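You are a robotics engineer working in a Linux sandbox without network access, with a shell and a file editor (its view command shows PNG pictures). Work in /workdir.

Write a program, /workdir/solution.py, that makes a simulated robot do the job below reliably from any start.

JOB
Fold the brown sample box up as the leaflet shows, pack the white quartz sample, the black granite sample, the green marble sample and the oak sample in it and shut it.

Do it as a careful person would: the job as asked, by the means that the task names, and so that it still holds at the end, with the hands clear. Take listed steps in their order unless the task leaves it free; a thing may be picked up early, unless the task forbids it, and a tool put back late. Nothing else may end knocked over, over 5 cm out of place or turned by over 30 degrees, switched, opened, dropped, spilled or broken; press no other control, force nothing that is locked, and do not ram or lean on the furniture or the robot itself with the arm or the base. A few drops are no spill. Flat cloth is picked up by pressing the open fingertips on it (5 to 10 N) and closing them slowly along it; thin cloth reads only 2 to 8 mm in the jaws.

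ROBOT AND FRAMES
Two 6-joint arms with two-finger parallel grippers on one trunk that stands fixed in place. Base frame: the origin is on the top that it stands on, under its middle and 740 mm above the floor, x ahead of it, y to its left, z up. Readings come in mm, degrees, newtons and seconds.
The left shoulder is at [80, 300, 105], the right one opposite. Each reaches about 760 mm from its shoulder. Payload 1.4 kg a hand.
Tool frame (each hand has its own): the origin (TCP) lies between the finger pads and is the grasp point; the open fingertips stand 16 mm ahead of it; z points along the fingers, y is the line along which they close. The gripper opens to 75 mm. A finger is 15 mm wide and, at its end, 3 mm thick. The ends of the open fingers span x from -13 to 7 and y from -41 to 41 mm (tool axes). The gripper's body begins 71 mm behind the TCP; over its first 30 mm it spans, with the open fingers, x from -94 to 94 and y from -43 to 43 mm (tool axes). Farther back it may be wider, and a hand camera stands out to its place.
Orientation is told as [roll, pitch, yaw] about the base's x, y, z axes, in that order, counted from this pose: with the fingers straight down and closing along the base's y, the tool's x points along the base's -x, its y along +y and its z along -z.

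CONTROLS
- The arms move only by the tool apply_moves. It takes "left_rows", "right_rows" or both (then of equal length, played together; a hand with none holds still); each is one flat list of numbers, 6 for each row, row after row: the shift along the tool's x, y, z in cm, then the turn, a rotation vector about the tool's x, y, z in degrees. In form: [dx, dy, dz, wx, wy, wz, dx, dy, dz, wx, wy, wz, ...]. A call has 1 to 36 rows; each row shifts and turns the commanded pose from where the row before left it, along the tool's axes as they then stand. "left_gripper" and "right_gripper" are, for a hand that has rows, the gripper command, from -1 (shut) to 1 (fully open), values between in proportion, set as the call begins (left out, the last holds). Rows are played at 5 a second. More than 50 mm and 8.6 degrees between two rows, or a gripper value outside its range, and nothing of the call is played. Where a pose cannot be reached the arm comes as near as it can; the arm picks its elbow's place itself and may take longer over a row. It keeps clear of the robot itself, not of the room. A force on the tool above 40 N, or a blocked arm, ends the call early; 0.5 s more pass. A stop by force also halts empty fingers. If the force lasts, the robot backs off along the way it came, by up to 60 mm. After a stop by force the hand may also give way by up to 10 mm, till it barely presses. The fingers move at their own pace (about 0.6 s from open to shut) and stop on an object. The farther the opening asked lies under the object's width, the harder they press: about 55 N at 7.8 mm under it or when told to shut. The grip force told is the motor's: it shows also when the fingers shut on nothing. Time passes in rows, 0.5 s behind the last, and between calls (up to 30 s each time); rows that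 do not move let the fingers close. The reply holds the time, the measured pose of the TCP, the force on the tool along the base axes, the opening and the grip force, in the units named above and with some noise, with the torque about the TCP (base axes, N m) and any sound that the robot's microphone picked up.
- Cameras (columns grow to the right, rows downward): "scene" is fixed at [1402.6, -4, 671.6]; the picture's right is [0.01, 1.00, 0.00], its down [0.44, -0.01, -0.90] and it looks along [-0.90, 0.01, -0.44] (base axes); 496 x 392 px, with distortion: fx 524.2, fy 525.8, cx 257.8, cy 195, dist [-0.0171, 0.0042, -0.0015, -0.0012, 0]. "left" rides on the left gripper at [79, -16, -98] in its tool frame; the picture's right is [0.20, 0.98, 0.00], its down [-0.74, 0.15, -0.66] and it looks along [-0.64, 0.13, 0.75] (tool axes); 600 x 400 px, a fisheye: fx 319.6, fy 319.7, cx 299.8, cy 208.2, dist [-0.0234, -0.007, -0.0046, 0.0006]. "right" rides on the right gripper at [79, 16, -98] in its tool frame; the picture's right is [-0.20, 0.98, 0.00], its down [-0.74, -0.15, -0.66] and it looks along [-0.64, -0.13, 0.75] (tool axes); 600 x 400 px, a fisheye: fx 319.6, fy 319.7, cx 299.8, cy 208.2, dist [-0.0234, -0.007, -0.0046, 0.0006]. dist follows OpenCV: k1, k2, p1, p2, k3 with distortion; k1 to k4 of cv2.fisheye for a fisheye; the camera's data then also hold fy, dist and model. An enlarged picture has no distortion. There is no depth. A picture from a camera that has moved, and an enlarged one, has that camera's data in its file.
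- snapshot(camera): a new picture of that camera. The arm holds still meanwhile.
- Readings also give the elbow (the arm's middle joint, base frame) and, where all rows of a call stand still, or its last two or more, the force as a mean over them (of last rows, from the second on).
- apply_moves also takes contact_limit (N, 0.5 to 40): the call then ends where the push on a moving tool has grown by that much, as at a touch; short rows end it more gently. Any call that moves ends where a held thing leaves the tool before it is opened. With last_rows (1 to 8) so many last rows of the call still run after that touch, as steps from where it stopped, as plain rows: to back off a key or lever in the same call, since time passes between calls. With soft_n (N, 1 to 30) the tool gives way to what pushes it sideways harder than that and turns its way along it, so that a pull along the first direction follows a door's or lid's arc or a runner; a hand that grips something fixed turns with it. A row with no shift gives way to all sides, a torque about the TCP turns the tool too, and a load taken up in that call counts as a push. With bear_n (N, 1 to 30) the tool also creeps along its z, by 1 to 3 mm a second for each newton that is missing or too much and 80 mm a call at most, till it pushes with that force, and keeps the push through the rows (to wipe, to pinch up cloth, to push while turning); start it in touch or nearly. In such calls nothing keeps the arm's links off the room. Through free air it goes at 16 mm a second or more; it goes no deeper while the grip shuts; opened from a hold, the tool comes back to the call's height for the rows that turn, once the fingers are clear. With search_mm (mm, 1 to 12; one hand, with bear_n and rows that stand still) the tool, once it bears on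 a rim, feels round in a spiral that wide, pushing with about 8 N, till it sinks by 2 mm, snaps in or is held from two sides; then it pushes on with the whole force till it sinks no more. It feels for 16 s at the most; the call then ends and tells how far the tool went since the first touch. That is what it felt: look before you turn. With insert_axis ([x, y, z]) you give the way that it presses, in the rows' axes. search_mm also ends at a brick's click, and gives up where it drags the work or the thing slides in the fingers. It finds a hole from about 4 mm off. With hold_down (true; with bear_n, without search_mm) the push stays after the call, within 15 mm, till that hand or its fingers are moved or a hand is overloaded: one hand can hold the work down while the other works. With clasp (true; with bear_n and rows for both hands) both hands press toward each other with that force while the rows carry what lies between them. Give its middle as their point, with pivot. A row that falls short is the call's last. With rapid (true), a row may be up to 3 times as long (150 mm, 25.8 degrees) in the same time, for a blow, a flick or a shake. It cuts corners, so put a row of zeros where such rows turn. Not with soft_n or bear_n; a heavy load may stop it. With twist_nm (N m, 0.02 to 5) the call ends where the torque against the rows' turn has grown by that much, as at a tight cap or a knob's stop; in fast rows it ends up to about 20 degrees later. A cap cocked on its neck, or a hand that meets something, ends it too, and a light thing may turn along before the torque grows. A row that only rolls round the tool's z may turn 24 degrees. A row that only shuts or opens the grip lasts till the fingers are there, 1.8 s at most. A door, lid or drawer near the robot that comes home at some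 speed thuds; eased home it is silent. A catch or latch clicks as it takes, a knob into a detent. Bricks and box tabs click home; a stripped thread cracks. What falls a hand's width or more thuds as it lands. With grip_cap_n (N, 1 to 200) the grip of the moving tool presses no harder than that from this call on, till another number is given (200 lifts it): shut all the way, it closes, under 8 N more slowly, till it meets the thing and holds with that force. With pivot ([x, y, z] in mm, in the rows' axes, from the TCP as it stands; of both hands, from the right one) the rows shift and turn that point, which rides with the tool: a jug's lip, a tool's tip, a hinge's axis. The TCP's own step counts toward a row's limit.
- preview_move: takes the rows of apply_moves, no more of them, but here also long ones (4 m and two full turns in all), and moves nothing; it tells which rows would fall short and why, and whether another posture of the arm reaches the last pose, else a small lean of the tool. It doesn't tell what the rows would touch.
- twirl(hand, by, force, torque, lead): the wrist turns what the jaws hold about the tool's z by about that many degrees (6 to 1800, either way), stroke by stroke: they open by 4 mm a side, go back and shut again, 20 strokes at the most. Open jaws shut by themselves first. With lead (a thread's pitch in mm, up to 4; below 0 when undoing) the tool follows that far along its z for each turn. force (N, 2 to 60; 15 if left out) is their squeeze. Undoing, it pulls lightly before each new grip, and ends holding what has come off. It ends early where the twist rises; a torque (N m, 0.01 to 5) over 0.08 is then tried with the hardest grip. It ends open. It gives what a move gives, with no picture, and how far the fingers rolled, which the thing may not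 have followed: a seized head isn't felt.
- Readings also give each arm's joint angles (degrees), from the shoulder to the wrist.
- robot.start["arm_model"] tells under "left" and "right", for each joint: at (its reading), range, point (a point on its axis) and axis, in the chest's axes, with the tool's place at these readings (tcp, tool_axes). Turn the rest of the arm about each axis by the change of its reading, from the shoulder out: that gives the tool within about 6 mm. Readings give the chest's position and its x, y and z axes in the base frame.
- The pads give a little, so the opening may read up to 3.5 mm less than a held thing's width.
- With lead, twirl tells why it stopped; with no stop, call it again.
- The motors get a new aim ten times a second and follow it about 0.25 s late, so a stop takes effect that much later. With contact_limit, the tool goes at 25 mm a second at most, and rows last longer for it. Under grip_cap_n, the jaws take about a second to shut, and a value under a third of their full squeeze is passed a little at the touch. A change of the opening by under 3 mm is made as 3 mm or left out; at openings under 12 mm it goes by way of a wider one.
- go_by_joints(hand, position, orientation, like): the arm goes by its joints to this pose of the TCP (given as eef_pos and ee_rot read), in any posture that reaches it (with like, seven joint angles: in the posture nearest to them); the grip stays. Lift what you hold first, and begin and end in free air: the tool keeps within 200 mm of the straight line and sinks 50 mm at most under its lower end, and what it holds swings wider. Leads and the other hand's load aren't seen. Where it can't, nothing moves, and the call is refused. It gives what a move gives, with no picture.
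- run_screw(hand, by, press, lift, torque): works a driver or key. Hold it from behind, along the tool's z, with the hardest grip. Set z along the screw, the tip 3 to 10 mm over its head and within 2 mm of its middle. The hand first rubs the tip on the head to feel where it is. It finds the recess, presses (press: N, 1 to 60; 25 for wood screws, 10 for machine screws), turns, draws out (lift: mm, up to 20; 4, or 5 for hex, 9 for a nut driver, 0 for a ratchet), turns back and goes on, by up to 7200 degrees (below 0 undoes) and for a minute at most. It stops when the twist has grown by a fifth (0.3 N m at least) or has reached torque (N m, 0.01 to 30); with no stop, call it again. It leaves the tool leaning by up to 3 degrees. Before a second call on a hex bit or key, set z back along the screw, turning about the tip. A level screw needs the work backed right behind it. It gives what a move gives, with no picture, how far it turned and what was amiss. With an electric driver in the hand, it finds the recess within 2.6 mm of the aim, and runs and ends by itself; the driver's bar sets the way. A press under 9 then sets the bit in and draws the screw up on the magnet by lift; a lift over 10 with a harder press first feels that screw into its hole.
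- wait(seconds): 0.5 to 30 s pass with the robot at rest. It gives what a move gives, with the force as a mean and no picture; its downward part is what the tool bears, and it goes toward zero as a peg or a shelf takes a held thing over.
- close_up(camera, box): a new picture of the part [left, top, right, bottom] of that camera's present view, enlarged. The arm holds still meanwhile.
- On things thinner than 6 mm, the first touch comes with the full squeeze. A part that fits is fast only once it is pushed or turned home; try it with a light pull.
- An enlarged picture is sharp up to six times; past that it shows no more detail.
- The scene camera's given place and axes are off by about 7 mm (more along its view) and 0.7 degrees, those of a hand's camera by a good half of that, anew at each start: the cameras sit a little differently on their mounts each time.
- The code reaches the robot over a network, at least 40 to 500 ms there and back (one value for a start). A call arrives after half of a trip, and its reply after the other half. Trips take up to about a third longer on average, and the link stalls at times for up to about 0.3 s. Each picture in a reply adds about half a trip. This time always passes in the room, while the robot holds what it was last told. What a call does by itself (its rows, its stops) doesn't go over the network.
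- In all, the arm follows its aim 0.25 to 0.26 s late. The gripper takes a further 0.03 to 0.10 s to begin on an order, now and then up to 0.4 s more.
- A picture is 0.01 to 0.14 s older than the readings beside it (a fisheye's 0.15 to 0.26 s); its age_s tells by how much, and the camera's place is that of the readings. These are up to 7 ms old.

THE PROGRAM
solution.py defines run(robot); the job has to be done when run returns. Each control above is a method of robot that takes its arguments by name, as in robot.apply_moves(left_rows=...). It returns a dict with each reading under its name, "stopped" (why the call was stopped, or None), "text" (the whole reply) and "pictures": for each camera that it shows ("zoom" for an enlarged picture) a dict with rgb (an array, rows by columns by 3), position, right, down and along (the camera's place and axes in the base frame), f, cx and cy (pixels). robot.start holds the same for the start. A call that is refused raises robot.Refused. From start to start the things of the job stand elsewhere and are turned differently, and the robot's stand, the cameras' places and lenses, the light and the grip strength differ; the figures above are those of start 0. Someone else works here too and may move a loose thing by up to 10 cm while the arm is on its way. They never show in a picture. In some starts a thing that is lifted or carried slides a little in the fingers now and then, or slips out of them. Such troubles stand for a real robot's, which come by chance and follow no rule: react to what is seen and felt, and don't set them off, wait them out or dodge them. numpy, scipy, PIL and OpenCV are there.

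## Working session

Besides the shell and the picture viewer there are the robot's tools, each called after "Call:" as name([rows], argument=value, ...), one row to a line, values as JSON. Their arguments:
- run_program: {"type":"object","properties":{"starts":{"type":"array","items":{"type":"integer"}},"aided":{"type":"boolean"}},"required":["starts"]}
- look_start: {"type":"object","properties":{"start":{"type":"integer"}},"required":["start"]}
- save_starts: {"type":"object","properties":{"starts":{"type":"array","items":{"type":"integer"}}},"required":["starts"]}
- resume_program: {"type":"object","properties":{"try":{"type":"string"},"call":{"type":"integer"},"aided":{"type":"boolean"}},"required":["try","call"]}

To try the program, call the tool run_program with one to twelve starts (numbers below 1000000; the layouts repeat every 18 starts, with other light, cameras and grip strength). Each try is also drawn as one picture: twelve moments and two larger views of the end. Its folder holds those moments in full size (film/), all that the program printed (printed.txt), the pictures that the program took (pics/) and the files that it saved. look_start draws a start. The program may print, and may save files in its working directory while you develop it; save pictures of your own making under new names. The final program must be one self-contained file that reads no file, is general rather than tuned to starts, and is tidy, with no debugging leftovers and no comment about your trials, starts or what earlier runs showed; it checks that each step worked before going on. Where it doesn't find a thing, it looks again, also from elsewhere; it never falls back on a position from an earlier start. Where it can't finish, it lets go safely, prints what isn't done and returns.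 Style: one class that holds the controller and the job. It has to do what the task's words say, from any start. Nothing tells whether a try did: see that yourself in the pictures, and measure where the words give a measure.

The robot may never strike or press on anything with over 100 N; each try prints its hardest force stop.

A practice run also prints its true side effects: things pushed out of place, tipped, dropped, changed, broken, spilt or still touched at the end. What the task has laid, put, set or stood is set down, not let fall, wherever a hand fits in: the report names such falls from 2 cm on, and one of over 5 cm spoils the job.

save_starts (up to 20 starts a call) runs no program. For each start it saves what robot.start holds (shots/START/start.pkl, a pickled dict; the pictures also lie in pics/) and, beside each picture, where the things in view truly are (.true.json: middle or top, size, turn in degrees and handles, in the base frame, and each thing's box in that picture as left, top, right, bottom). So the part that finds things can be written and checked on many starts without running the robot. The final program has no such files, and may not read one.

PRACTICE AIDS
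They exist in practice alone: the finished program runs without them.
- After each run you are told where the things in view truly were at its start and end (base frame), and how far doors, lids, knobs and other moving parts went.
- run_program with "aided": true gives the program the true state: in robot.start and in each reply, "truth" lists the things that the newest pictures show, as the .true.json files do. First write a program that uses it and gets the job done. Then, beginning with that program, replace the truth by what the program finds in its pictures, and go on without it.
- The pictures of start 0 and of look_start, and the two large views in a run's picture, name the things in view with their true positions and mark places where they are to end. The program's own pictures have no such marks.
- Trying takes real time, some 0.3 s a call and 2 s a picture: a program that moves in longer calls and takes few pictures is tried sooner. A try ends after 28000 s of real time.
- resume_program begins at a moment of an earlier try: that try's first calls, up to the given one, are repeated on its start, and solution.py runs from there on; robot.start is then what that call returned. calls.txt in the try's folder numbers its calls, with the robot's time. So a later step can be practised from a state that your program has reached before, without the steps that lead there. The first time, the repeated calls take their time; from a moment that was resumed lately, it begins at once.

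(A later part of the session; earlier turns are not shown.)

```bash
cd /workdir; cat src/c_motion.py src/d_plan.py
```

```text
class BoxPacker:
    """The controller and the job. A step that fails raises RuntimeError."""

    def __init__(self, robot):
        self.robot = robot
        self.reading = robot.start
        self.offset = {hand: np.zeros(6) for hand in HANDS}
        self.trim = {hand: np.zeros(6) for hand in HANDS}
        self.sent = {hand: self.read(hand) for hand in HANDS}
        self.aim = {hand: Aim(*self.sent[hand], 75.) for hand in HANDS}
        self.heard = ''

    # -------------------------------------------------------------------------------- moving

    def call(self, control, **arguments):
        reply = getattr(self.robot, control)(**arguments)
        if 'left_eef_pos' in reply:
            self.reading = reply
        self.heard += ''.join(line for line in reply['text'].split('\n') if line.startswith('heard'))
        return reply

    def read(self, hand):
        """The fingertips' pose as the motors tell it."""
        axes = Rotation.from_euler('xyz', self.reading[f'{hand}_ee_rot'], degrees=True).as_matrix() @ DOWN
        return np.array(self.reading[f'{hand}_eef_pos'], float) + axes @ TIP, axes

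    def joints(self, hand):
        return inverse(hand, *self.read(hand)) + self.offset[hand]

    def pose(self, hand):
        return forward(hand, self.joints(hand))

    def jaws(self, hand):
        return self.reading[f'{hand}_opening']

    def felt(self, hand):
        """The force that the fingertips exert, from how far the soft joints trail their command."""
        joints = inverse(hand, *self.read(hand))
        torque = STIFFNESS * np.radians(inverse(hand, *self.sent[hand]) - self.trim[hand] - joints)
        weight = np.array([1, 1, 1, 4, 4, 4.])
        return np.linalg.lstsq(levers(hand, joints)[0] * weight[:, None], torque * weight, rcond=None)[0]

    def resync(self, hand):
        """In free air: gives the arm a known command, from which the rows count on."""
        tip, axes = self.read(hand)
        tip = tip + 10 * UP
        self.call('go_by_joints', hand=hand, position=(tip - axes @ TIP).tolist(),
                  orientation=Rotation.from_matrix(axes @ DOWN).as_euler('xyz', degrees=True).tolist())
        self.sent[hand] = tip, axes
        self.aim[hand] = Aim(*self.pose(hand), self.aim[hand].jaws)

    def move(self, ways, mm=30., still=0):
        """Takes the hands through their lists of aims together, by at most `mm` a row."""
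        steps = {hand: [] for hand in ways}
        for index in range(max(map(len, ways.values()))):
            legs = {hand: (self.aim[hand], way[min(index, len(way) - 1)]) for hand, way in ways.items()}
            turns = {hand: turn_of(a.axes.T @ b.axes) for hand, (a, b) in legs.items()}
            count = int(np.ceil(max(max(length(b.tip - a.tip) / mm, length(turns[hand]) / 8, length(b.push - a.push) / 3.5, .5)
                                    for hand, (a, b) in legs.items())))
            for hand, (a, b) in legs.items():
                steps[hand] += [Aim(a.tip + t * (b.tip - a.tip), a.axes @ turn_by(t * turns[hand]), b.jaws,
                                    a.push + t * (b.push - a.push), a.twist + t * (b.twist - a.twist))
                                for t in np.arange(1, count + 1) / count]
                self.aim[hand] = b
        poses = {}
        for hand, aims in steps.items():
            aims = stacked(aims + aims[-1:] * still)
            joints = inverse(hand, aims.tip, aims.axes)
            if spare(joints).min() < -8:
                self.aim.update({hand: Aim(*self.pose(hand), self.jaws(hand)) for hand in ways})
                raise RuntimeError(f'the {hand} hand does not reach')
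            asked = bent(hand, joints, aims.push, aims.twist) - self.offset[hand] + self.trim[hand]
            poses[hand] = list(zip(*forward(hand, np.clip(asked, LOW + 1, HIGH - 1))))
        self.play(poses)

    def play(self, poses):
        """Sends poses as rows. The jaws get the opening of the hands' last aims."""
        index, count = 0, len(next(iter(poses.values())))
        while index < count:
            rows, reached = {hand: [] for hand in poses}, []
            while index < count and len(reached) < 36:
                shifts, turns = {}, {}
                for hand in poses:
                    (tip, axes), (next_tip, next_axes) = self.sent[hand], poses[hand][index]
                    shifts[hand] = (next_tip - next_axes @ TIP - tip + axes @ TIP) @ axes
                    turns[hand] = turn_of(axes.T @ next_axes)
                parts = 1 + int(max(max(length(shifts[hand]) / 49, length(turns[hand]) / 8.5) for hand in poses))
                for hand in poses:
                    tip, axes = self.sent[hand]
                    rows[hand] += [*(shifts[hand] / parts / 10), *(turns[hand] / parts)]
                    next_axes = axes @ turn_by(turns[hand] / parts)
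                    self.sent[hand] = tip + axes @ shifts[hand] / parts + (next_axes - axes) @ TIP, next_axes
                reached.append(index)
                index += parts == 1
            reply = self.call('apply_moves', **{f'{hand}_rows': np.round(rows[hand], 4).tolist() for hand in poses},
                              **{f'{hand}_gripper': float(np.clip(self.aim[hand].jaws / 37.5 - 1, -1, 1)) for hand in poses})
            if reply['stopped']:
                self.sent = {hand: self.read(hand) for hand in HANDS}
                if 'left the tool' in reply['stopped']:
                    index = reached[int(re.search(r'row (\d+)|$', reply['stopped']).group(1) or len(reached)) - 1]
                    continue
            if reply['stopped'] or 'short by' in reply['text']:
                self.aim = {hand: Aim(*self.pose(hand), self.aim[hand].jaws) for hand in HANDS}
                raise RuntimeError(reply['stopped'] or 'a move fell short')

    # -------------------------------------------------------------------------------- finding room

    def in_room(self, aim):
        return carried(aim, *frame_of(self.place))

    def gap_to_things(self, middles):
        """An arm's least gap to the robot and to what stands on the table, but for the box."""
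        gap = np.minimum(gap_to_robot(middles), gap_to_table(middles))
        if len(self.obstacles):
            gap = np.minimum(gap, gap_between(middles[..., 2:, :], RADII[2:], self.obstacles[:, :3], self.obstacles[:, 3]))
        return gap

    def ways_to(self, hand, goal):
        """Joint paths [way, step, joint] from a hand's aim to a goal, what each costs, and the arm's balls."""
        first, last, rest = (inverse(hand, aim.tip, aim.axes) for aim in (self.aim[hand], goal, REST[hand]))
        middle, swing = (first + last) / 2, np.arange(6) == 0
        paths, costs = [], []
        for via, rise in product((middle, np.where(swing, first, last), np.where(swing, last, first), rest), (0, 7, 15, 26, 40)):
            lift = np.array([0, -rise, 0, 0, 0, 0])
            corners = np.array([first, first + lift, via + lift, last + lift, last])
            covered = np.r_[0, np.cumsum(length(np.diff(corners, axis=0)) + 1e-3)]
            paths.append(np.stack([np.interp(np.linspace(0, covered[-1], 121), covered, joint) for joint in corners.T], 1))
            costs.append(covered[-1] / 50)
        paths = np.array(paths)
        middles = balls(hand, paths[:, ::4], max(self.aim[hand].jaws, goal.jaws))
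        axes, origin = frame_of(self.place)
        gaps = np.minimum(self.gap_to_things(middles), gap_to_box((middles - origin) @ axes, RADII, self.angles))
        tips = middles[:, :, FIRST_FINGER]
        wanted = np.min([gaps[:, end] + length(tips - tips[:, end]) / 5 for end in ([0], [-1])], 0).clip(max=22)
        return paths, np.array(costs) + (wanted - gaps).max(1).clip(0), middles

    def travel(self, goals):
        """Takes hands through free air to their aims, by the shortest of some ways that keep clear of everything."""
        options = {}
        for hand in HANDS:
            if hand in goals:
                options[hand] = self.ways_to(hand, goals[hand])
            else:
                options[hand] = None, np.zeros(1), bulk(hand, self.aim[hand])[2][None, None]
        (_, left_costs, left), (_, right_costs, right) = options.values()
        gaps = np.array([gap_between(way[:, 7:], RADII[7:], right[:, :, 7:], RADII[7:]) for way in left])
        wanted = np.minimum(gaps[0, 0, [0, -1]].min() - 1, 15)
        costs = left_costs[:, None] + right_costs + 4 * (wanted - gaps.min(-1)).clip(0)
        if not costs.min() < 45:
            raise RuntimeError('there is no free way for the hands')
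        chosen = dict(zip(HANDS, np.unravel_index(costs.argmin(), costs.shape)))
        poses = {hand: forward(hand, options[hand][0][chosen[hand]]) for hand in goals}
        rows = np.max([np.maximum(length(np.diff(tips, axis=0)) / 42, length(turn_of(np.swapaxes(axes[1:], 1, 2) @ axes[:-1])) / 7)
                       for tips, axes in poses.values()], 0).cumsum()
        picks = np.searchsorted(rows, np.linspace(0, rows[-1], 2 + int(rows[-1]))[1:-1]).tolist() + [119]
        self.move({hand: [Aim(tips[k + 1], axes[k + 1], goals[hand].jaws) for k in picks] for hand, (tips, axes) in poses.items()}, mm=50)

    def rest(self, *hands):
        goals = {hand: REST[hand]._replace(jaws=self.aim[hand].jaws) for hand in hands or HANDS
                 if length(self.aim[hand].tip - REST[hand].tip) > 1}
        if goals:
            self.travel(goals)

    def rehearse(self, script, style):
        """The aims, in the box's frame, that a script would go through."""
        self.rehearsal = []
        script(**style)
        aims, self.rehearsal = self.rehearsal, None
        return stacked(aims)

    def room_for(self, place, hand, aims, holds):
        """The least gap that a hand has for these aims with the other at the best of these holds, and that hold."""
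        frame = frame_of(place)
        reach, standing, asked = bulk(hand, carried(aims, *frame))
        own = min(3 * reach.min(), self.gap_to_things(standing).min(), gap_to_robot(asked).min() + 5)
        if holds is None or own < 0:
            return own, None
        against = aims.push[length(aims.push[:, :2]).argmax()] * [-.5, -.5, 0]
        reach, hold_standing, hold_asked = bulk(OTHER[hand], carried(holds._replace(push=holds.push + against), *frame))
        reach = np.minimum(reach, bulk(OTHER[hand], carried(raised(holds, 90), *frame)._replace(push=0 * holds.push, twist=holds.twist))[0])
        gaps = np.min([3 * reach, self.gap_to_things(hold_standing), gap_to_robot(hold_asked) + 5], 0)
        for index in np.flatnonzero(gaps > 0):
            gaps[index] = min(gaps[index], gap_between(asked[:, 7:], RADII[7:], hold_asked[index, 7:], RADII[7:]).min(),
                              gap_between(standing[:, 7:], RADII[7:], hold_standing[index, 7:], RADII[7:]).min())
        best = gaps.argmax()
        return min(own, gaps[best]), Aim(*(field[best] for field in holds))

    def work(self, *aims, mm=30., still=0):
        """Takes the working hand through aims in the box's frame; the holding hand bears against its push."""
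        if self.rehearsal is not None:
            self.rehearsal += aims
            return
        ways = {self.worker: [self.in_room(aim) for aim in aims]}
        if self.holding is not None:
            ways[OTHER[self.worker]] = [self.holding._replace(push=self.holding.push - aim.push * [.5, .5, 0])
                                        for aim in ways[self.worker]]
        self.move(ways, mm, still)

    def pause(self, seconds):
        if self.rehearsal is None:
            self.call('wait', seconds=seconds)
```

```bash
cd /workdir; cat dev/y.py; cat dev/e30.py; cat dev/mock.py dev/mk.sh dev/res.sh dev/logs.py dev/s1.py
```

```text
STATE=None
import pickle
np.set_printoptions(precision=1,suppress=True,linewidth=200)
class Y(BoxPacker):
    hide=()
    def __init__(s,robot):
        BoxPacker.__init__(s,robot); s.things={}; s.ncall=0; s.rehearsal=None; s.holding=None; s.obstacles=np.zeros((0,4))
        s.offset={'left':np.array([-1.1,0.9,-0.9,0.3,2.5,0.2]),'right':np.array([-1.6,1.4,-1.0,1.9,0.3,-2.6])}
        if STATE:
            st=pickle.loads(bytes.fromhex(STATE)); s.__dict__.update(st); s.aim={h:Aim(a[0],a[1],s.jaws(h)) if len(a)==4 else Aim(*a) for h,a in s.aim.items()}
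        s.truth(robot.start); s.look()
    def travel(s,h,g=None): BoxPacker.travel(s,h if g is None else {h:g})
    def truth(s,r):
        t=r.get('truth')
        if t:
            for x in (t['things'] if isinstance(t, dict) else t): s.things[x['name'].replace('brown sample box', '').strip() or 'box'] = x
    def call(s,control,**k):
        r=BoxPacker.call(s,control,**k); s.ncall+=1; s.truth(r)
        if r.get('stopped'): print('STOPPED',r['stopped'])
        if 'short by' in r['text']: print([l for l in r['text'].split('\n') if 'short' in l])
        return r
    def look(s):
        b=s.things['box']; s.place=np.array([*b['centre'][:2],b['yaw']],float); s.angles={k:s.things.get(k,{'now':0})['now'] for k in CREASES}
    def mark(s,tag):
        if s.rehearsal is not None: return
        print('MARK',tag,s.ncall)
        open(f'state_{s.ncall}.txt','w').write(pickle.dumps({'aim':{h:tuple(a) for h,a in s.aim.items()},**{k:getattr(s,k) for k in ('sent','things','scene','ncall')}}).hex())
    def zoom(s,P=(0,60,50),half=200):
        if s.rehearsal is not None: return
        B,b=frame_of(s.place); c=s.scene; d=b+B@P-c['position']; z=d@c['along']; u=c['cx']+c['f']*(d@c['right'])/z; v=c['cy']+c['f']*(d@c['down'])/z; k=half*c['f']/z
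        return s.call('close_up',camera='scene',box=[float(max(0,u-k)),float(max(0,v-k*.79)),float(min(496,u+k)),float(min(392,v+k*.79))])
    def rep(s,tag,*hands):
        if s.rehearsal is not None: return
        b=s.things['box']; B,o=frame_of(s.place)
        ab=lambda k:''.join(w[0] for w in k.split()).upper() if k not in('lid','lid flap') else k[-4:].strip()
        f=lambda v:','.join(f'{x:.0f}' for x in v)
        print(f"{tag:7s}",*[f"{h[0]} {f((s.pose(h)[0]-o)@B)} e{f((s.pose(h)[0]-s.aim[h].tip)@B)} F{f(s.felt(h)@B)} op{s.jaws(h):.0f} |" for h in hands or [s.worker]],' '.join(f"{ab(k)}={v['now']:.0f}" for k,v in s.things.items() if 'now' in v and abs(v['now'])>1.5 and ab(k) not in s.hide),'|',*[int(v) for v in b['centre']],int(b['yaw']),b['tilt'],s.heard); s.heard=''
    def presses(s,points,force=12,leans=(0,25,40)):
        H=stacked([Aim(np.array([*p,2.]),tool(hd,ln,to),0.,-force*UP) for p in points for hd in range(0,360,45) for ln in leans for to in range(0,360,45 if ln else 360)])
        return s.clear(H)
    def clear(s,H,first=None):
        local=BULK[FIRST_WRIST+4:,1:4]; m=H.tip[:,None]+local@np.swapaxes(H.axes,1,2)
        ok=gap_to_box(m,RADII[FIRST_WRIST+4:],s.angles,[k for k in PANELS if k!='floor' and (s.angles[k]>15 or k in('lid',))])>4
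        return Aim(*(f[ok] for f in H))
    def choose(s,script,styles,holds,hands=HANDS,place=None):
        out=[]
        for st in styles:
            aims=s.rehearse(script,st)
            for h in hands: out.append((*s.room_for(s.place if place is None else place,h,aims,holds),h,st,aims))
        return max(out,key=lambda o:o[0])
    def do(s,script,styles,holds=None,hands=HANDS,rest=True):
        room,hold,h,st,aims=s.choose(script,styles,holds,hands); print('DO',script.__name__,h,st,'room %.0f'%room); s.worker=h; g=OTHER[h]
        if room<-15: raise SystemExit
        if hold is not None:
            a=s.in_room(hold); s.lasthold=hold.tip,hold.axes[:,2]; BoxPacker.travel(s,{g:raised(a,90),h:s.in_room(Aim(*(f[0] for f in aims)))}); s.move({g:[raised(a,8)]}); s.move({g:[raised(a,-5)]},mm=5)
            s.holding=a._replace(tip=s.pose(g)[0]); s.move({g:[s.holding]})
        else: s.travel(h,s.in_room(Aim(*(f[0] for f in aims))))
        script(**st)
        if hold is not None:
            a=s.holding; s.holding=None; s.move({g:[raised(a,0),raised(a,70)]})
        if rest: s.rest()
        s.look()
    def fold_ear(s,sx,sy,flip,first=-30,shut=24,wait=0):
        crease=np.array([sx*HALF,sy*EAR_CREASE,30.]); out,on=sx*EX,sy*EY; axes=tool(90*flip)
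        lead=24 if axes[:,0]@on>0 else 6; finger=-np.sign(axes[:,1]@out)
        A=lambda x,y,jaws,push=ZERO:by_finger(crease+out*x+on*(y+lead),axes,jaws,finger,push)
        def arc(th): c,n=cos_sin(th); return A(12-40*n,36*c+1.5,55,-1.5*(out*c+on*n)*np.clip(th/30,0,1))
        s.work(raised(arc(first),50)); s.work(*[arc(t) for t in range(first,136,15)],mm=10); s.rep('sweep')
        s.work(A(-22,-38,24),mm=10,still=2); s.rep('pinch')
        if shut<24: s.work(A(-5,-40,8)._replace(jaws=shut),mm=10,still=3); s.rep('pinch')
        if wait: s.pause(wait)
        s.work(A(-26,-25,45),raised(A(-26,-25,45),50),mm=12); s.rep('off')
    def wall_grip(s,way,lean,jaws=0.,tilt=0.,lift=0.,X=15):
        T=turn_by(-tilt*EX); hinge=np.array([0,HALF,0.])
        return Aim(hinge+T@(np.array([X*way,-73,22])-hinge)+lift*UP,T@tool(90+90*way,lean,90-90*way),jaws)
    def raise_back(s,way,lean,most=90):
        G=lambda *a,**k:s.wall_grip(way,lean,*a,**k)
        s.work(raised(G(36),50)); s.work(G(36),mm=15); s.work(G(),still=3); s.rep('grip')
        for a,b in ((0,20),(20,45),(45,most)):
            s.work(*[G(0,t,-3) for t in np.linspace(a,b,4)[1:]],mm=15); s.rep('tilt')
        s.pause(8)
        s.work(*[G(0,t,-1) for t in np.linspace(most,0,7)[1:]],mm=15); s.rep('down')
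        s.work(G(36),still=2); s.work(raised(G(36),50)); s.rep('off')
    def shift_box(s,way,lean,to):
        G=lambda *a,**k:s.wall_grip(way,lean,*a,**k)
        s.work(raised(G(36),50)); s.work(G(36),mm=15); s.work(G(),still=3)
        B,o=frame_of(s.place)
        def at(a,t): return carried(carried(a,*frame_of(s.place+t*(np.array(to)-s.place))),B.T,-o@B)
        s.work(*[at(G(lift=1),t) for t in np.linspace(0,1,7)[1:]],mm=15); s.rep('slid')
        s.work(at(G(36),1),still=2); s.work(raised(at(G(36),1),50))
    def lid_frame(s,be,la):
        c,n=cos_sin(be); o=np.array([0,HALF+WALL*c,1.5+WALL*n]); c,n=cos_sin(be+la); return o,np.array([0,c,n]),np.array([0,-n,c])
    def fold_wing(s,sx,rise,tau=30,end=148,wait=8):
        be,la=s.angles['back wall'],s.angles['lid']; ct,st=cos_sin(tau)
        def P(be,th,jaws=0.,e=23,back=0,T=0):
            o,S,N=s.lid_frame(be,la); c,n=cos_sin(th); w=sx*EX*c+N*n
            return drawn_back(Aim(o+S*(226-LID_CREASE)+sx*EX*WING_CREASE+w*e,fingers(-S*ct-w*st,-w),jaws),back)._replace(twist=-sx*S*T)
        s.work(P(be,0,40,back=55)); s.work(P(be,0,40),mm=15); s.rep('at'); s.work(P(be,0),still=3); s.rep('grip')
        up=max(be,rise-la)
        s.work(P(up,0),mm=10)
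        for a,b in ((0,90),(90,130),(130,end)):
            s.work(*[P(up,t,T=.15) for t in np.linspace(a,b,5)[1:]]); s.rep('roll')
        s.pause(wait); s.rep('held'); s.zoom()
        s.work(*[P(up,t) for t in np.linspace(end,92,4)[1:]],P(be,92)); s.work(P(be,92,24),still=2); s.rep('open')
        s.work(P(be,92,24,back=55)); s.rep('off')
    def fold_flap(s,way,tau,low=15,end=120,wait=8):
        be,la=s.angles['back wall'],s.angles['lid']; ct,st=cos_sin(tau)
        def P(be,ph,jaws=0.,back=0,T=0):
            o,S,N=s.lid_frame(be,la); c,n=cos_sin(ph); f=S*c+N*n
            return drawn_back(Aim(o+S*(FLAP_CREASE-LID_CREASE)+f*14-way*EX*5,fingers(-f*ct-way*EX*st,-way*EX),jaws),back)._replace(twist=EX*T)
        s.work(P(be,0,40,back=55)); s.work(P(be,0,40),mm=15); s.rep('at'); s.work(P(be,0),still=3); s.rep('grip')
        for a,b in ((0,60),(60,95),(95,end)):
            s.work(*[P(be+(low-la-be)*t/end,t,T=.15) for t in np.linspace(a,b,5)[1:]]); s.rep('roll')
        s.pause(wait); s.rep('held'); s.zoom()
        s.work(P(low-la+5,85),P(20-la,65)); s.work(P(20-la,60,44),still=2); s.rep('open')
        s.work(P(be-10,45,44,back=10),P(be,30,44,back=45)); s.rep('off')
    def pinch_flap(s,way,tau,shut=5,wait=4):
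        be,la=s.angles['back wall'],s.angles['lid']; ct,st=cos_sin(tau); o,S,N=s.lid_frame(be,la)
        def P(d,jaws,mid,push=0): return Aim(o+S*(FLAP_CREASE-LID_CREASE+d)+N*mid,fingers(-S*ct-way*EX*st,-way*EX),jaws,-S*push)
        s.work(P(45,44,8)); s.work(P(10,44,8,1),P(-8,40,10,3)._replace(jaws=44),mm=10); s.rep('push')
        s.work(P(-30,34,13,3),mm=10); s.rep('push'); s.work(P(-32,8,3)._replace(jaws=shut),still=3,mm=8); s.rep('pinch')
        s.pause(wait); s.rep('held'); s.zoom()
        s.work(P(-32,50,18),still=1); s.work(P(45,50,18),mm=15); s.rep('off')
    def push_flap(s,head,lean,wait=5):
        be=s.angles['back wall']; R=tool(head,lean,90)
        def P(be,d,n,push=ZERO): o,S,N=s.lid_frame(be,0); return Aim(o+S*(FLAP_CREASE-LID_CREASE+d)+N*n,R,0.,push)
        s.work(raised(P(be,42,22),45)); s.work(P(be,42,20)); s.work(P(be,15,21),P(be*.9,-5,25,-2*EY),mm=8); s.rep('push')
        s.work(P(be*.4,-14,24,-3*EY-UP),P(0,-20,19,-3*EY-2*UP),mm=10); s.rep('push')
        s.work(P(0,-25,8,-EY-5*UP),mm=6); s.rep('push'); s.pause(wait); s.rep('held'); s.zoom()
        s.work(P(0,-15,30),P(be*.6,10,40),raised(P(be,20,40),30),mm=12); s.rep('off')
    def pack(s,name,slot):
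        t=s.things[name]; B,o=frame_of(s.place); out=[]
        for h,a,b,lean in product(HANDS,range(4),range(4),(0,12,24)):
            G=lambda p,hd,z,j:Aim(np.array([*p[:2],z]),tool(hd,lean,hd+180),j)
            pick=G(t['centre'],t['yaw']+90*a,9,64); put=G(slot,90*b,8,54)
            aims=stacked([pick,raised(pick,75),s.in_room(raised(put,75)),s.in_room(put)]); r,m,_=bulk(h,aims)
            g=gap_to_box((m-o)@B,RADII,s.angles,CREASES).min()
            out.append((min(3*r.min(),s.gap_to_things(m).min(),3*g,40)-lean/6,h,pick,put,a,b,lean,g))
        room,h,pick,put,*st=max(out,key=lambda o:o[0]); print('PACK',name,h,room,st); s.worker=h; s.rest(OTHER[h])
        s.travel(h,raised(pick,60)); s.move({h:[pick]},mm=15); s.move({h:[pick._replace(jaws=0)]},still=3); s.move({h:[raised(pick,75)._replace(jaws=0)]}); print(s.jaws(h))
        s.travel(h,s.in_room(raised(put,75))._replace(jaws=0)); s.work(raised(put,8)._replace(jaws=0),mm=20); s.work(raised(put,-1.5)._replace(jaws=0),mm=5); s.rep('put')
        s.work(put,still=2); s.work(raised(put,75)); print((np.array(s.things[name]['centre'])-o)@B,s.things[name]['yaw']-s.place[2])
    def close(s,head,lean=45,d=122):
        be=s.angles['back wall']
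        def P(be,la,n=-2,push=ZERO,d=d,ln=None):
            o,S,N=s.lid_frame(be,la); ln=np.interp(be+la,[100,170],[lean,10]) if ln is None else ln
            return Aim(np.maximum(o+S*d+N*n,[-999,-999,3]),tool(head,ln,90),0.,push)
        s.work(P(be,0,25,d=190)); s.work(P(be,0,-22,d=170),P(be,0,-14,d=140)); s.rep('under')
        s.work(P(max(be,15),0,-12,d=134),P(max(be,28),0,-12,d=128),P(45,0,-6),P(60,0),P(75,0),P(90,0),mm=20); s.rep('up')
        for a,b in ((0,30),(30,50),(50,65),(65,75),(75,83),(83,90)):
            s.work(*[P(90,t,push=-EY*t/90*(1+0)) for t in np.linspace(a,b,3)[1:]],mm=12); s.rep('shut')
            if s.rehearsal is None and s.felt(s.worker)[2]<-9: s.zoom((0,0,50),130); raise SystemExit
            if b in(65,75): s.zoom((0,0,50),130)
        for f in (5,12): s.work(P(90,90,push=-f*UP-2*EY)); s.rep('press')
        s.zoom((0,0,50),130); s.mark('pressed')
        s.work(P(90,90),raised(P(90,90,ln=20),30),raised(P(90,90,d=100,ln=35),80),mm=10); s.rep('off'); s.pause(3); s.zoom((0,0,50),150); s.rep('later')
    def push_wing(s,sx,head,lean,wait=1):
        be=s.angles['back wall']; R=tool(head,lean,90)
        def P(be,d,n,push=ZERO): o,S,N=s.lid_frame(be,0); return Aim(o+S*(205-LID_CREASE)+sx*EX*(WING_CREASE+d)+N*n,R,0.,push)
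        s.work(raised(P(be,25,24),45)); s.work(P(be,25,26)); s.work(P(be,-5,27,-2*sx*EX),P(0,-20,22,-2*sx*EX-2*UP),mm=8); s.rep('push')
        s.work(P(0,-26,10,-5*UP),mm=6); s.rep('push'); s.pause(wait)
        s.work(P(0,-15,30),P(be,10,50),raised(P(be,10,50),30),mm=12); s.rep('off')
WALL_STYLES=[dict(way=w,lean=l) for w in (1,-1) for l in (0,20,35,50)]
def shut(s,head=180,lean=40,d=105):
    be=s.angles['back wall']
    def P(be,la,n=-2,push=ZERO,d=d,ln=None):
        o,S,N=s.lid_frame(be,la); ln=np.interp(be+la,[100,160],[lean,25]) if ln is None else ln
        return Aim(o+S*d+N*n,tool(head,ln,90),0.,push)
    s.work(P(be,0,-5,d=185)); s.work(P(be,0,-22,d=160),P(be,0,-14,d=135)); s.rep('under')
    s.work(P(60,0,-6,d=125),P(75,0,d=120),P(90,0,d=118),mm=20); s.rep('up')
    for a,b in ((0,30),(30,50),(50,70)):
        s.work(*[P(90,t,push=-UP*t/70) for t in np.linspace(a,b,3)[1:]],mm=12); s.rep('shut')
    return P
Y.shut=shut
def tuck(s,P,A,B):
    def F(la,ph,e,push,R,X,back=0):
        o,S,N=s.lid_frame(90,la); c,n=cos_sin(ph); f=S*c+N*n; m=-S*n+N*c
        return Aim(o+S*(FLAP_CREASE-LID_CREASE)+f*e-m*(4+back)+X*EX,R,0.,m*push)
    other=balls(A,s.joints(A),0.); best=[]
    for hd,ln,to,X in product(range(0,360,45),(35,50),(-90,-60,-120),(-30,0,30)):
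        R=tool(hd,ln,to); way=[F(70,60,28,0,R,X,25),F(70,60,28,0,R,X),F(70,80,28,2,R,X),F(70,106,28,3.5,R,X),F(78,104,22,4,R,X),F(78,104,16,0,R,X,30)]
        r,m,k=bulk(B,s.in_room(stacked(way))); Bx,o=frame_of(s.place)
        g=gap_to_box((m[3,:FIRST_FINGER+0]-o)@Bx,RADII[:FIRST_FINGER],dict(s.angles,**{'back wall':90,'lid':70,'lid flap':100}))
        g2=gap_to_box((m[3,FIRST_FINGER+2:]-o)@Bx,RADII[FIRST_FINGER+2:],dict(s.angles,**{'back wall':90,'lid':70,'lid flap':100}))
        best.append((min(3*r.min(),s.gap_to_things(m).min(),gap_between(k,RADII,other,RADII).min(),g,g2*6+10),hd,ln,to,X,way))
    room,*st,way=max(best,key=lambda b:b[0]); print('TUCK',room,st); way=[s.in_room(a) for a in way]
    s.travel(B,way[0]); s.zoom((0,0,50),130); s.rep('ready',A,B)
    for a in way[1:4]: s.move({B:[a]},mm=8); s.rep('tuck',A,B)
    s.zoom((0,0,50),130)
    s.move({B:[way[4]],A:[s.in_room(P(90,78,push=-2*UP))]},mm=6); s.rep('down',A,B); s.zoom((0,0,50),130)
    s.move({B:[way[5]],A:[s.in_room(P(90,80,push=-2*UP))]},mm=10); s.rep('out',A,B)
    s.move({B:[raised(drawn_back(way[5],30),20)]})
    for la,f in ((85,3),(90,4),(90,8)): s.work(P(90,la,push=-f*UP-EY),mm=8); s.rep('press')
    s.work(P(90,90),raised(P(90,90),30),raised(P(90,90),60),mm=10); s.zoom((0,0,50),130); s.rep('off'); s.pause(10); s.zoom((0,0,50),130); s.rep('later')

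def push_wing(s,sx,head,lean,to,wait=2):
    R=tool(head,lean,90-90*sx+to)
    def P(d,n,push=ZERO): return Aim(np.array([sx*(WING_CREASE+d),205,n]),R,0.,push)
    s.work(raised(P(38,24),45)); s.work(P(38,22)); s.work(P(10,25),P(-5,27,-2*sx*EX),P(-20,22,-2*sx*EX-2*UP),mm=8); s.rep('push')
    s.work(P(-27,7,-6*UP),mm=6); s.rep('push'); s.pause(wait)
    s.work(P(-15,30),P(10,60),mm=12); s.rep('off')
Y.push_wing=push_wing
def run(robot):
    d=Y(robot); d.hide=('LFE','RFE','IW','WT','FW','LBE','RBE')
    for sx in (-1,1):
        d.angles['back wall']=0; H=d.presses([(-sx*40,200),(-sx*40,150),(0,135),(-sx*40,110)],leans=(0,20,35)); d.look()
        d.do(d.push_wing,[dict(sx=sx,head=h,lean=l,to=0) for h in (0,90,180,270) for l in (0,15,25)],H,hands=["right"]); print(d.lasthold)
    d.do(d.shift_box,[dict(w,to=(385,-50,115)) for w in WALL_STYLES]); fake(d,(385,-50,115))
    d.do(d.raise_back,WALL_STYLES); fake(d,back_wall=40)
    d.do(d.shift_box,[dict(w,to=(375,-25,145)) for w in WALL_STYLES]); fake(d,(375,-25,145)); d.zoom(); d.look(); d.mark('raised')
    for n,p in zip(('white quartz sample','black granite sample','green marble sample','oak sample'),((-30,30),(30,30),(-30,-22),(30,-22))): d.pack(n,p)
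    d.rest(); d.zoom(); d.look(); d.mark('packed')
    close(d)
def close(d):
    room,_,h,st,aims=d.choose(d.shut,[dict(lean=l) for l in (36,45)],None); print(room,h,st); d.worker=h
    d.travel(h,d.in_room(Aim(*(f[0] for f in aims)))); P=d.shut(**st); d.zoom((0,0,50),130); d.look(); d.mark('ajar'); fake(d,back_wall=90,lid=70)
    if d.angles['lid']>60: tuck(d,P,h,OTHER[h])
# dry run of solution.py on a perfect robot (no physics): mock.py [func] [start]
import sys,pickle,json,copy,numpy as np,os,io,contextlib
from scipy.spatial.transform import Rotation as Ro
sys.path.insert(0,'/workdir/dev'); from util import truth
D=np.diag([-1.,1,-1])
class M:
    class Refused(Exception): pass
    def __init__(s,n):
        s.start=pickle.load(open(f'/workdir/shots/{n}/start.pkl','rb')); s.r={k:v for k,v in s.start.items() if k!='pictures'}; s.r['text']=''; s.r['stopped']=None
        s.start['truth']=list(truth(n).values()); s.pics=s.start['pictures']; s.n=n
    def out(s): s.r['time_s']+=1; return copy.deepcopy(s.r)
    def go_by_joints(s,hand,position,orientation): s.r[hand+'_eef_pos']=position; s.r[hand+'_ee_rot']=orientation; return s.out()
    def apply_moves(s,**k):
        for h in('left','right'):
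            if h+'_gripper' in k: s.r[h+'_opening']=(k[h+'_gripper']+1)*37.5; assert h+'_rows' in k
            if h+'_rows' in k:
                p=np.array(s.r[h+'_eef_pos'],float); R=Ro.from_euler('xyz',s.r[h+'_ee_rot'],degrees=True).as_matrix()@D
                rows=np.reshape(k[h+'_rows'],(-1,6)); assert len(rows)<=36
                for w in rows:
                    assert np.linalg.norm(w[:3])<5 and np.linalg.norm(w[3:])<8.6
                    p=p+R@w[:3]*10; R=R@Ro.from_rotvec(np.radians(w[3:])).as_matrix()
                s.r[h+'_eef_pos']=list(p); s.r[h+'_ee_rot']=list(Ro.from_matrix(R@D).as_euler('xyz',degrees=True))
        s.r['time_s']+=len(rows)/5
        return s.out()
    def wait(s,seconds): s.r['time_s']+=seconds; return s.out()
    def snapshot(s,camera): return dict(s.out(),pictures={camera:s.pics[camera]})
    def close_up(s,camera,box): return dict(s.out(),pictures={'zoom':s.pics[camera]})
os.makedirs('/tmp/mock',exist_ok=True); os.chdir('/tmp/mock')
g={}; exec(compile(open('/workdir/solution.py').read(),'solution.py','exec'),g)
g['MOCK']=True
for n in (eval('['+sys.argv[2]+']') if len(sys.argv)>2 else [6]):
    m=M(n); print('--- start',n)
    if g.get('STATE'):
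        st=pickle.loads(bytes.fromhex(g['STATE']))
        for h,(p,R) in st['sent'].items(): m.go_by_joints(h,list(p-R@g['TIP']),list(Ro.from_matrix(R@D).as_euler('xyz',degrees=True)))
        m.start=m.out()
    g[sys.argv[1] if len(sys.argv)>1 else 'run'](m); print('time %.0f'%m.r['time_s'])
#!/bin/bash
cd /workdir/dev; cat ../src/[a-x]_*.py "$@" > ../solution.py; python3 -m py_compile ../solution.py
#!/bin/bash
cd /workdir/dev; run=$(ls -d ../runs/$1* | tail -1); n=$2; shift; shift
cat ../src/[a-x]_*.py "$@" > ../solution.py; echo "STATE='$(cat $run/state_$n.txt)'" >> ../solution.py; python3 -m py_compile ../solution.py; basename $run
import pickle,glob,cv2,numpy as np
def load(run):
    L=pickle.load(open(sorted(glob.glob(f'/workdir/runs/{run}/log.pkl'))[-1],'rb'))
    for e in L:
        if 'pic' in e: e['pic']['rgb']=cv2.imdecode(np.frombuffer(e['pic']['rgb'],np.uint8),1)
    return L
def sheet(ims,cols=3,W=1500,path='/workdir/pics/tmp.png'):
    w=W//cols; h=max(int(i.shape[0]*w/i.shape[1]) for i in ims); h=min(h,int(w*1.2)); S=np.zeros((h*((len(ims)+cols-1)//cols),w*cols,3),np.uint8)
    for k,i in enumerate(ims):
        s=min(w/i.shape[1],h/i.shape[0]); i=cv2.resize(i,(int(i.shape[1]*s),int(i.shape[0]*s)),interpolation=cv2.INTER_AREA if s<1 else cv2.INTER_CUBIC)
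        if i.ndim==2: i=np.dstack([i]*3)
        S[h*(k//cols):h*(k//cols)+i.shape[0],w*(k%cols):w*(k%cols)+i.shape[1]]=i
    cv2.imwrite(path,S[...,::-1])

import pickle,zlib
CAMERA = {hand: np.array([82., -16. * SIDE[hand], -114.]) for hand in HANDS}
class S(BoxPacker):
    def __init__(s,robot):
        BoxPacker.__init__(s,robot); s.rehearsal=None; s.holding=None; s.obstacles=np.zeros((0,4)); s.things={}; s.log=[]
        s.angles={k:0 for k in CREASES}; s.truth(robot.start); b=s.things['box']; s.place=np.array([*b['centre'][:2],b['yaw']],float)
    def truth(s,r):
        t=r.get('truth')
        if t:
            for x in (t['things'] if isinstance(t, dict) else t): s.things[x['name'].replace('brown sample box', '').strip() or 'box'] = x
    def keep(s,tag,r):
        s.truth(r); pic=dict(next(iter(r['pictures'].values()))); pic['rgb']=cv2.imencode('.png',pic['rgb'])[1].tobytes()
        s.log.append(dict(tag=tag,pic=pic,reading={k:v for k,v in s.reading.items() if k not in('pictures','truth')},things=dict(s.things)))
    def views(s,hand,point,turn):
        az=azimuth_of(point-FOOT[hand]); best=[]
        for lean,t,D in product((0,12,25,38),(turn,turn*.6,turn*.3),(260,230)):
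            R=tool(az+t,lean,az+180); a=Aim(point-R@(CAMERA[hand]+D*np.array([-.42,0,.91])),R,75.)
            r,m,_=bulk(hand,a); best.append((min(r*3,s.gap_to_things(m),30)+abs(t)/10-lean/10+D/30-1000*(a.tip[2]<50),a))
        return max(best,key=lambda b:b[0])
def run(robot):
    d=S(robot); c=robot.start['pictures']['scene']
    P=np.array([(x,y,0) for x,y in ((-80,-100),(0,-480),(300,-480),(560,-100),(560,200),(0,300))])-c['position']
    z=P@c['along']; u=c['cx']+c['f']*(P@c['right'])/z; v=c['cy']+c['f']*(P@c['down'])/z
    box=[max(0,u.min()),max(0,v.min()),min(495,u.max()),min(391,v.max())]; print(box)
    d.keep('scene',d.call('close_up',camera='scene',box=[float(b) for b in box]))
    for h in HANDS: d.resync(h)
    def high(h,az): az*=-SIDE[h]; return Aim(FOOT[h]*[1,1,0]+250*toward(az)+240*UP,tool(az,22,az+180),75.)
    for l,r in ((0,0),(55,-10),(-10,55)):
        d.move({'left':[high('left',l)],'right':[high('right',r)]},mm=40,still=1)
        for h,a in (('left',l),('right',r)):
            if a>=0: d.keep('survey '+h,d.call('snapshot',camera=h))
    d.move({'left':[high('left',-25)],'right':[high('right',-25)]},mm=40)
    B,o=frame_of(d.place)
    for h in HANDS:
        for p,t in (((0,20,0),0),((0,-30,0),70),((0,60,0),-70)):
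            room,a=d.views(h,o+B@p,t); print(h,t,round(room),a.tip.round())
            if room<15: continue
            d.travel({h:a}); d.move({h:[a]}); d.keep('view '+h,d.call('snapshot',camera=h))
        d.travel({h:high(h,-25)})
    pickle.dump(d.log,open('log.pkl','wb'))
```

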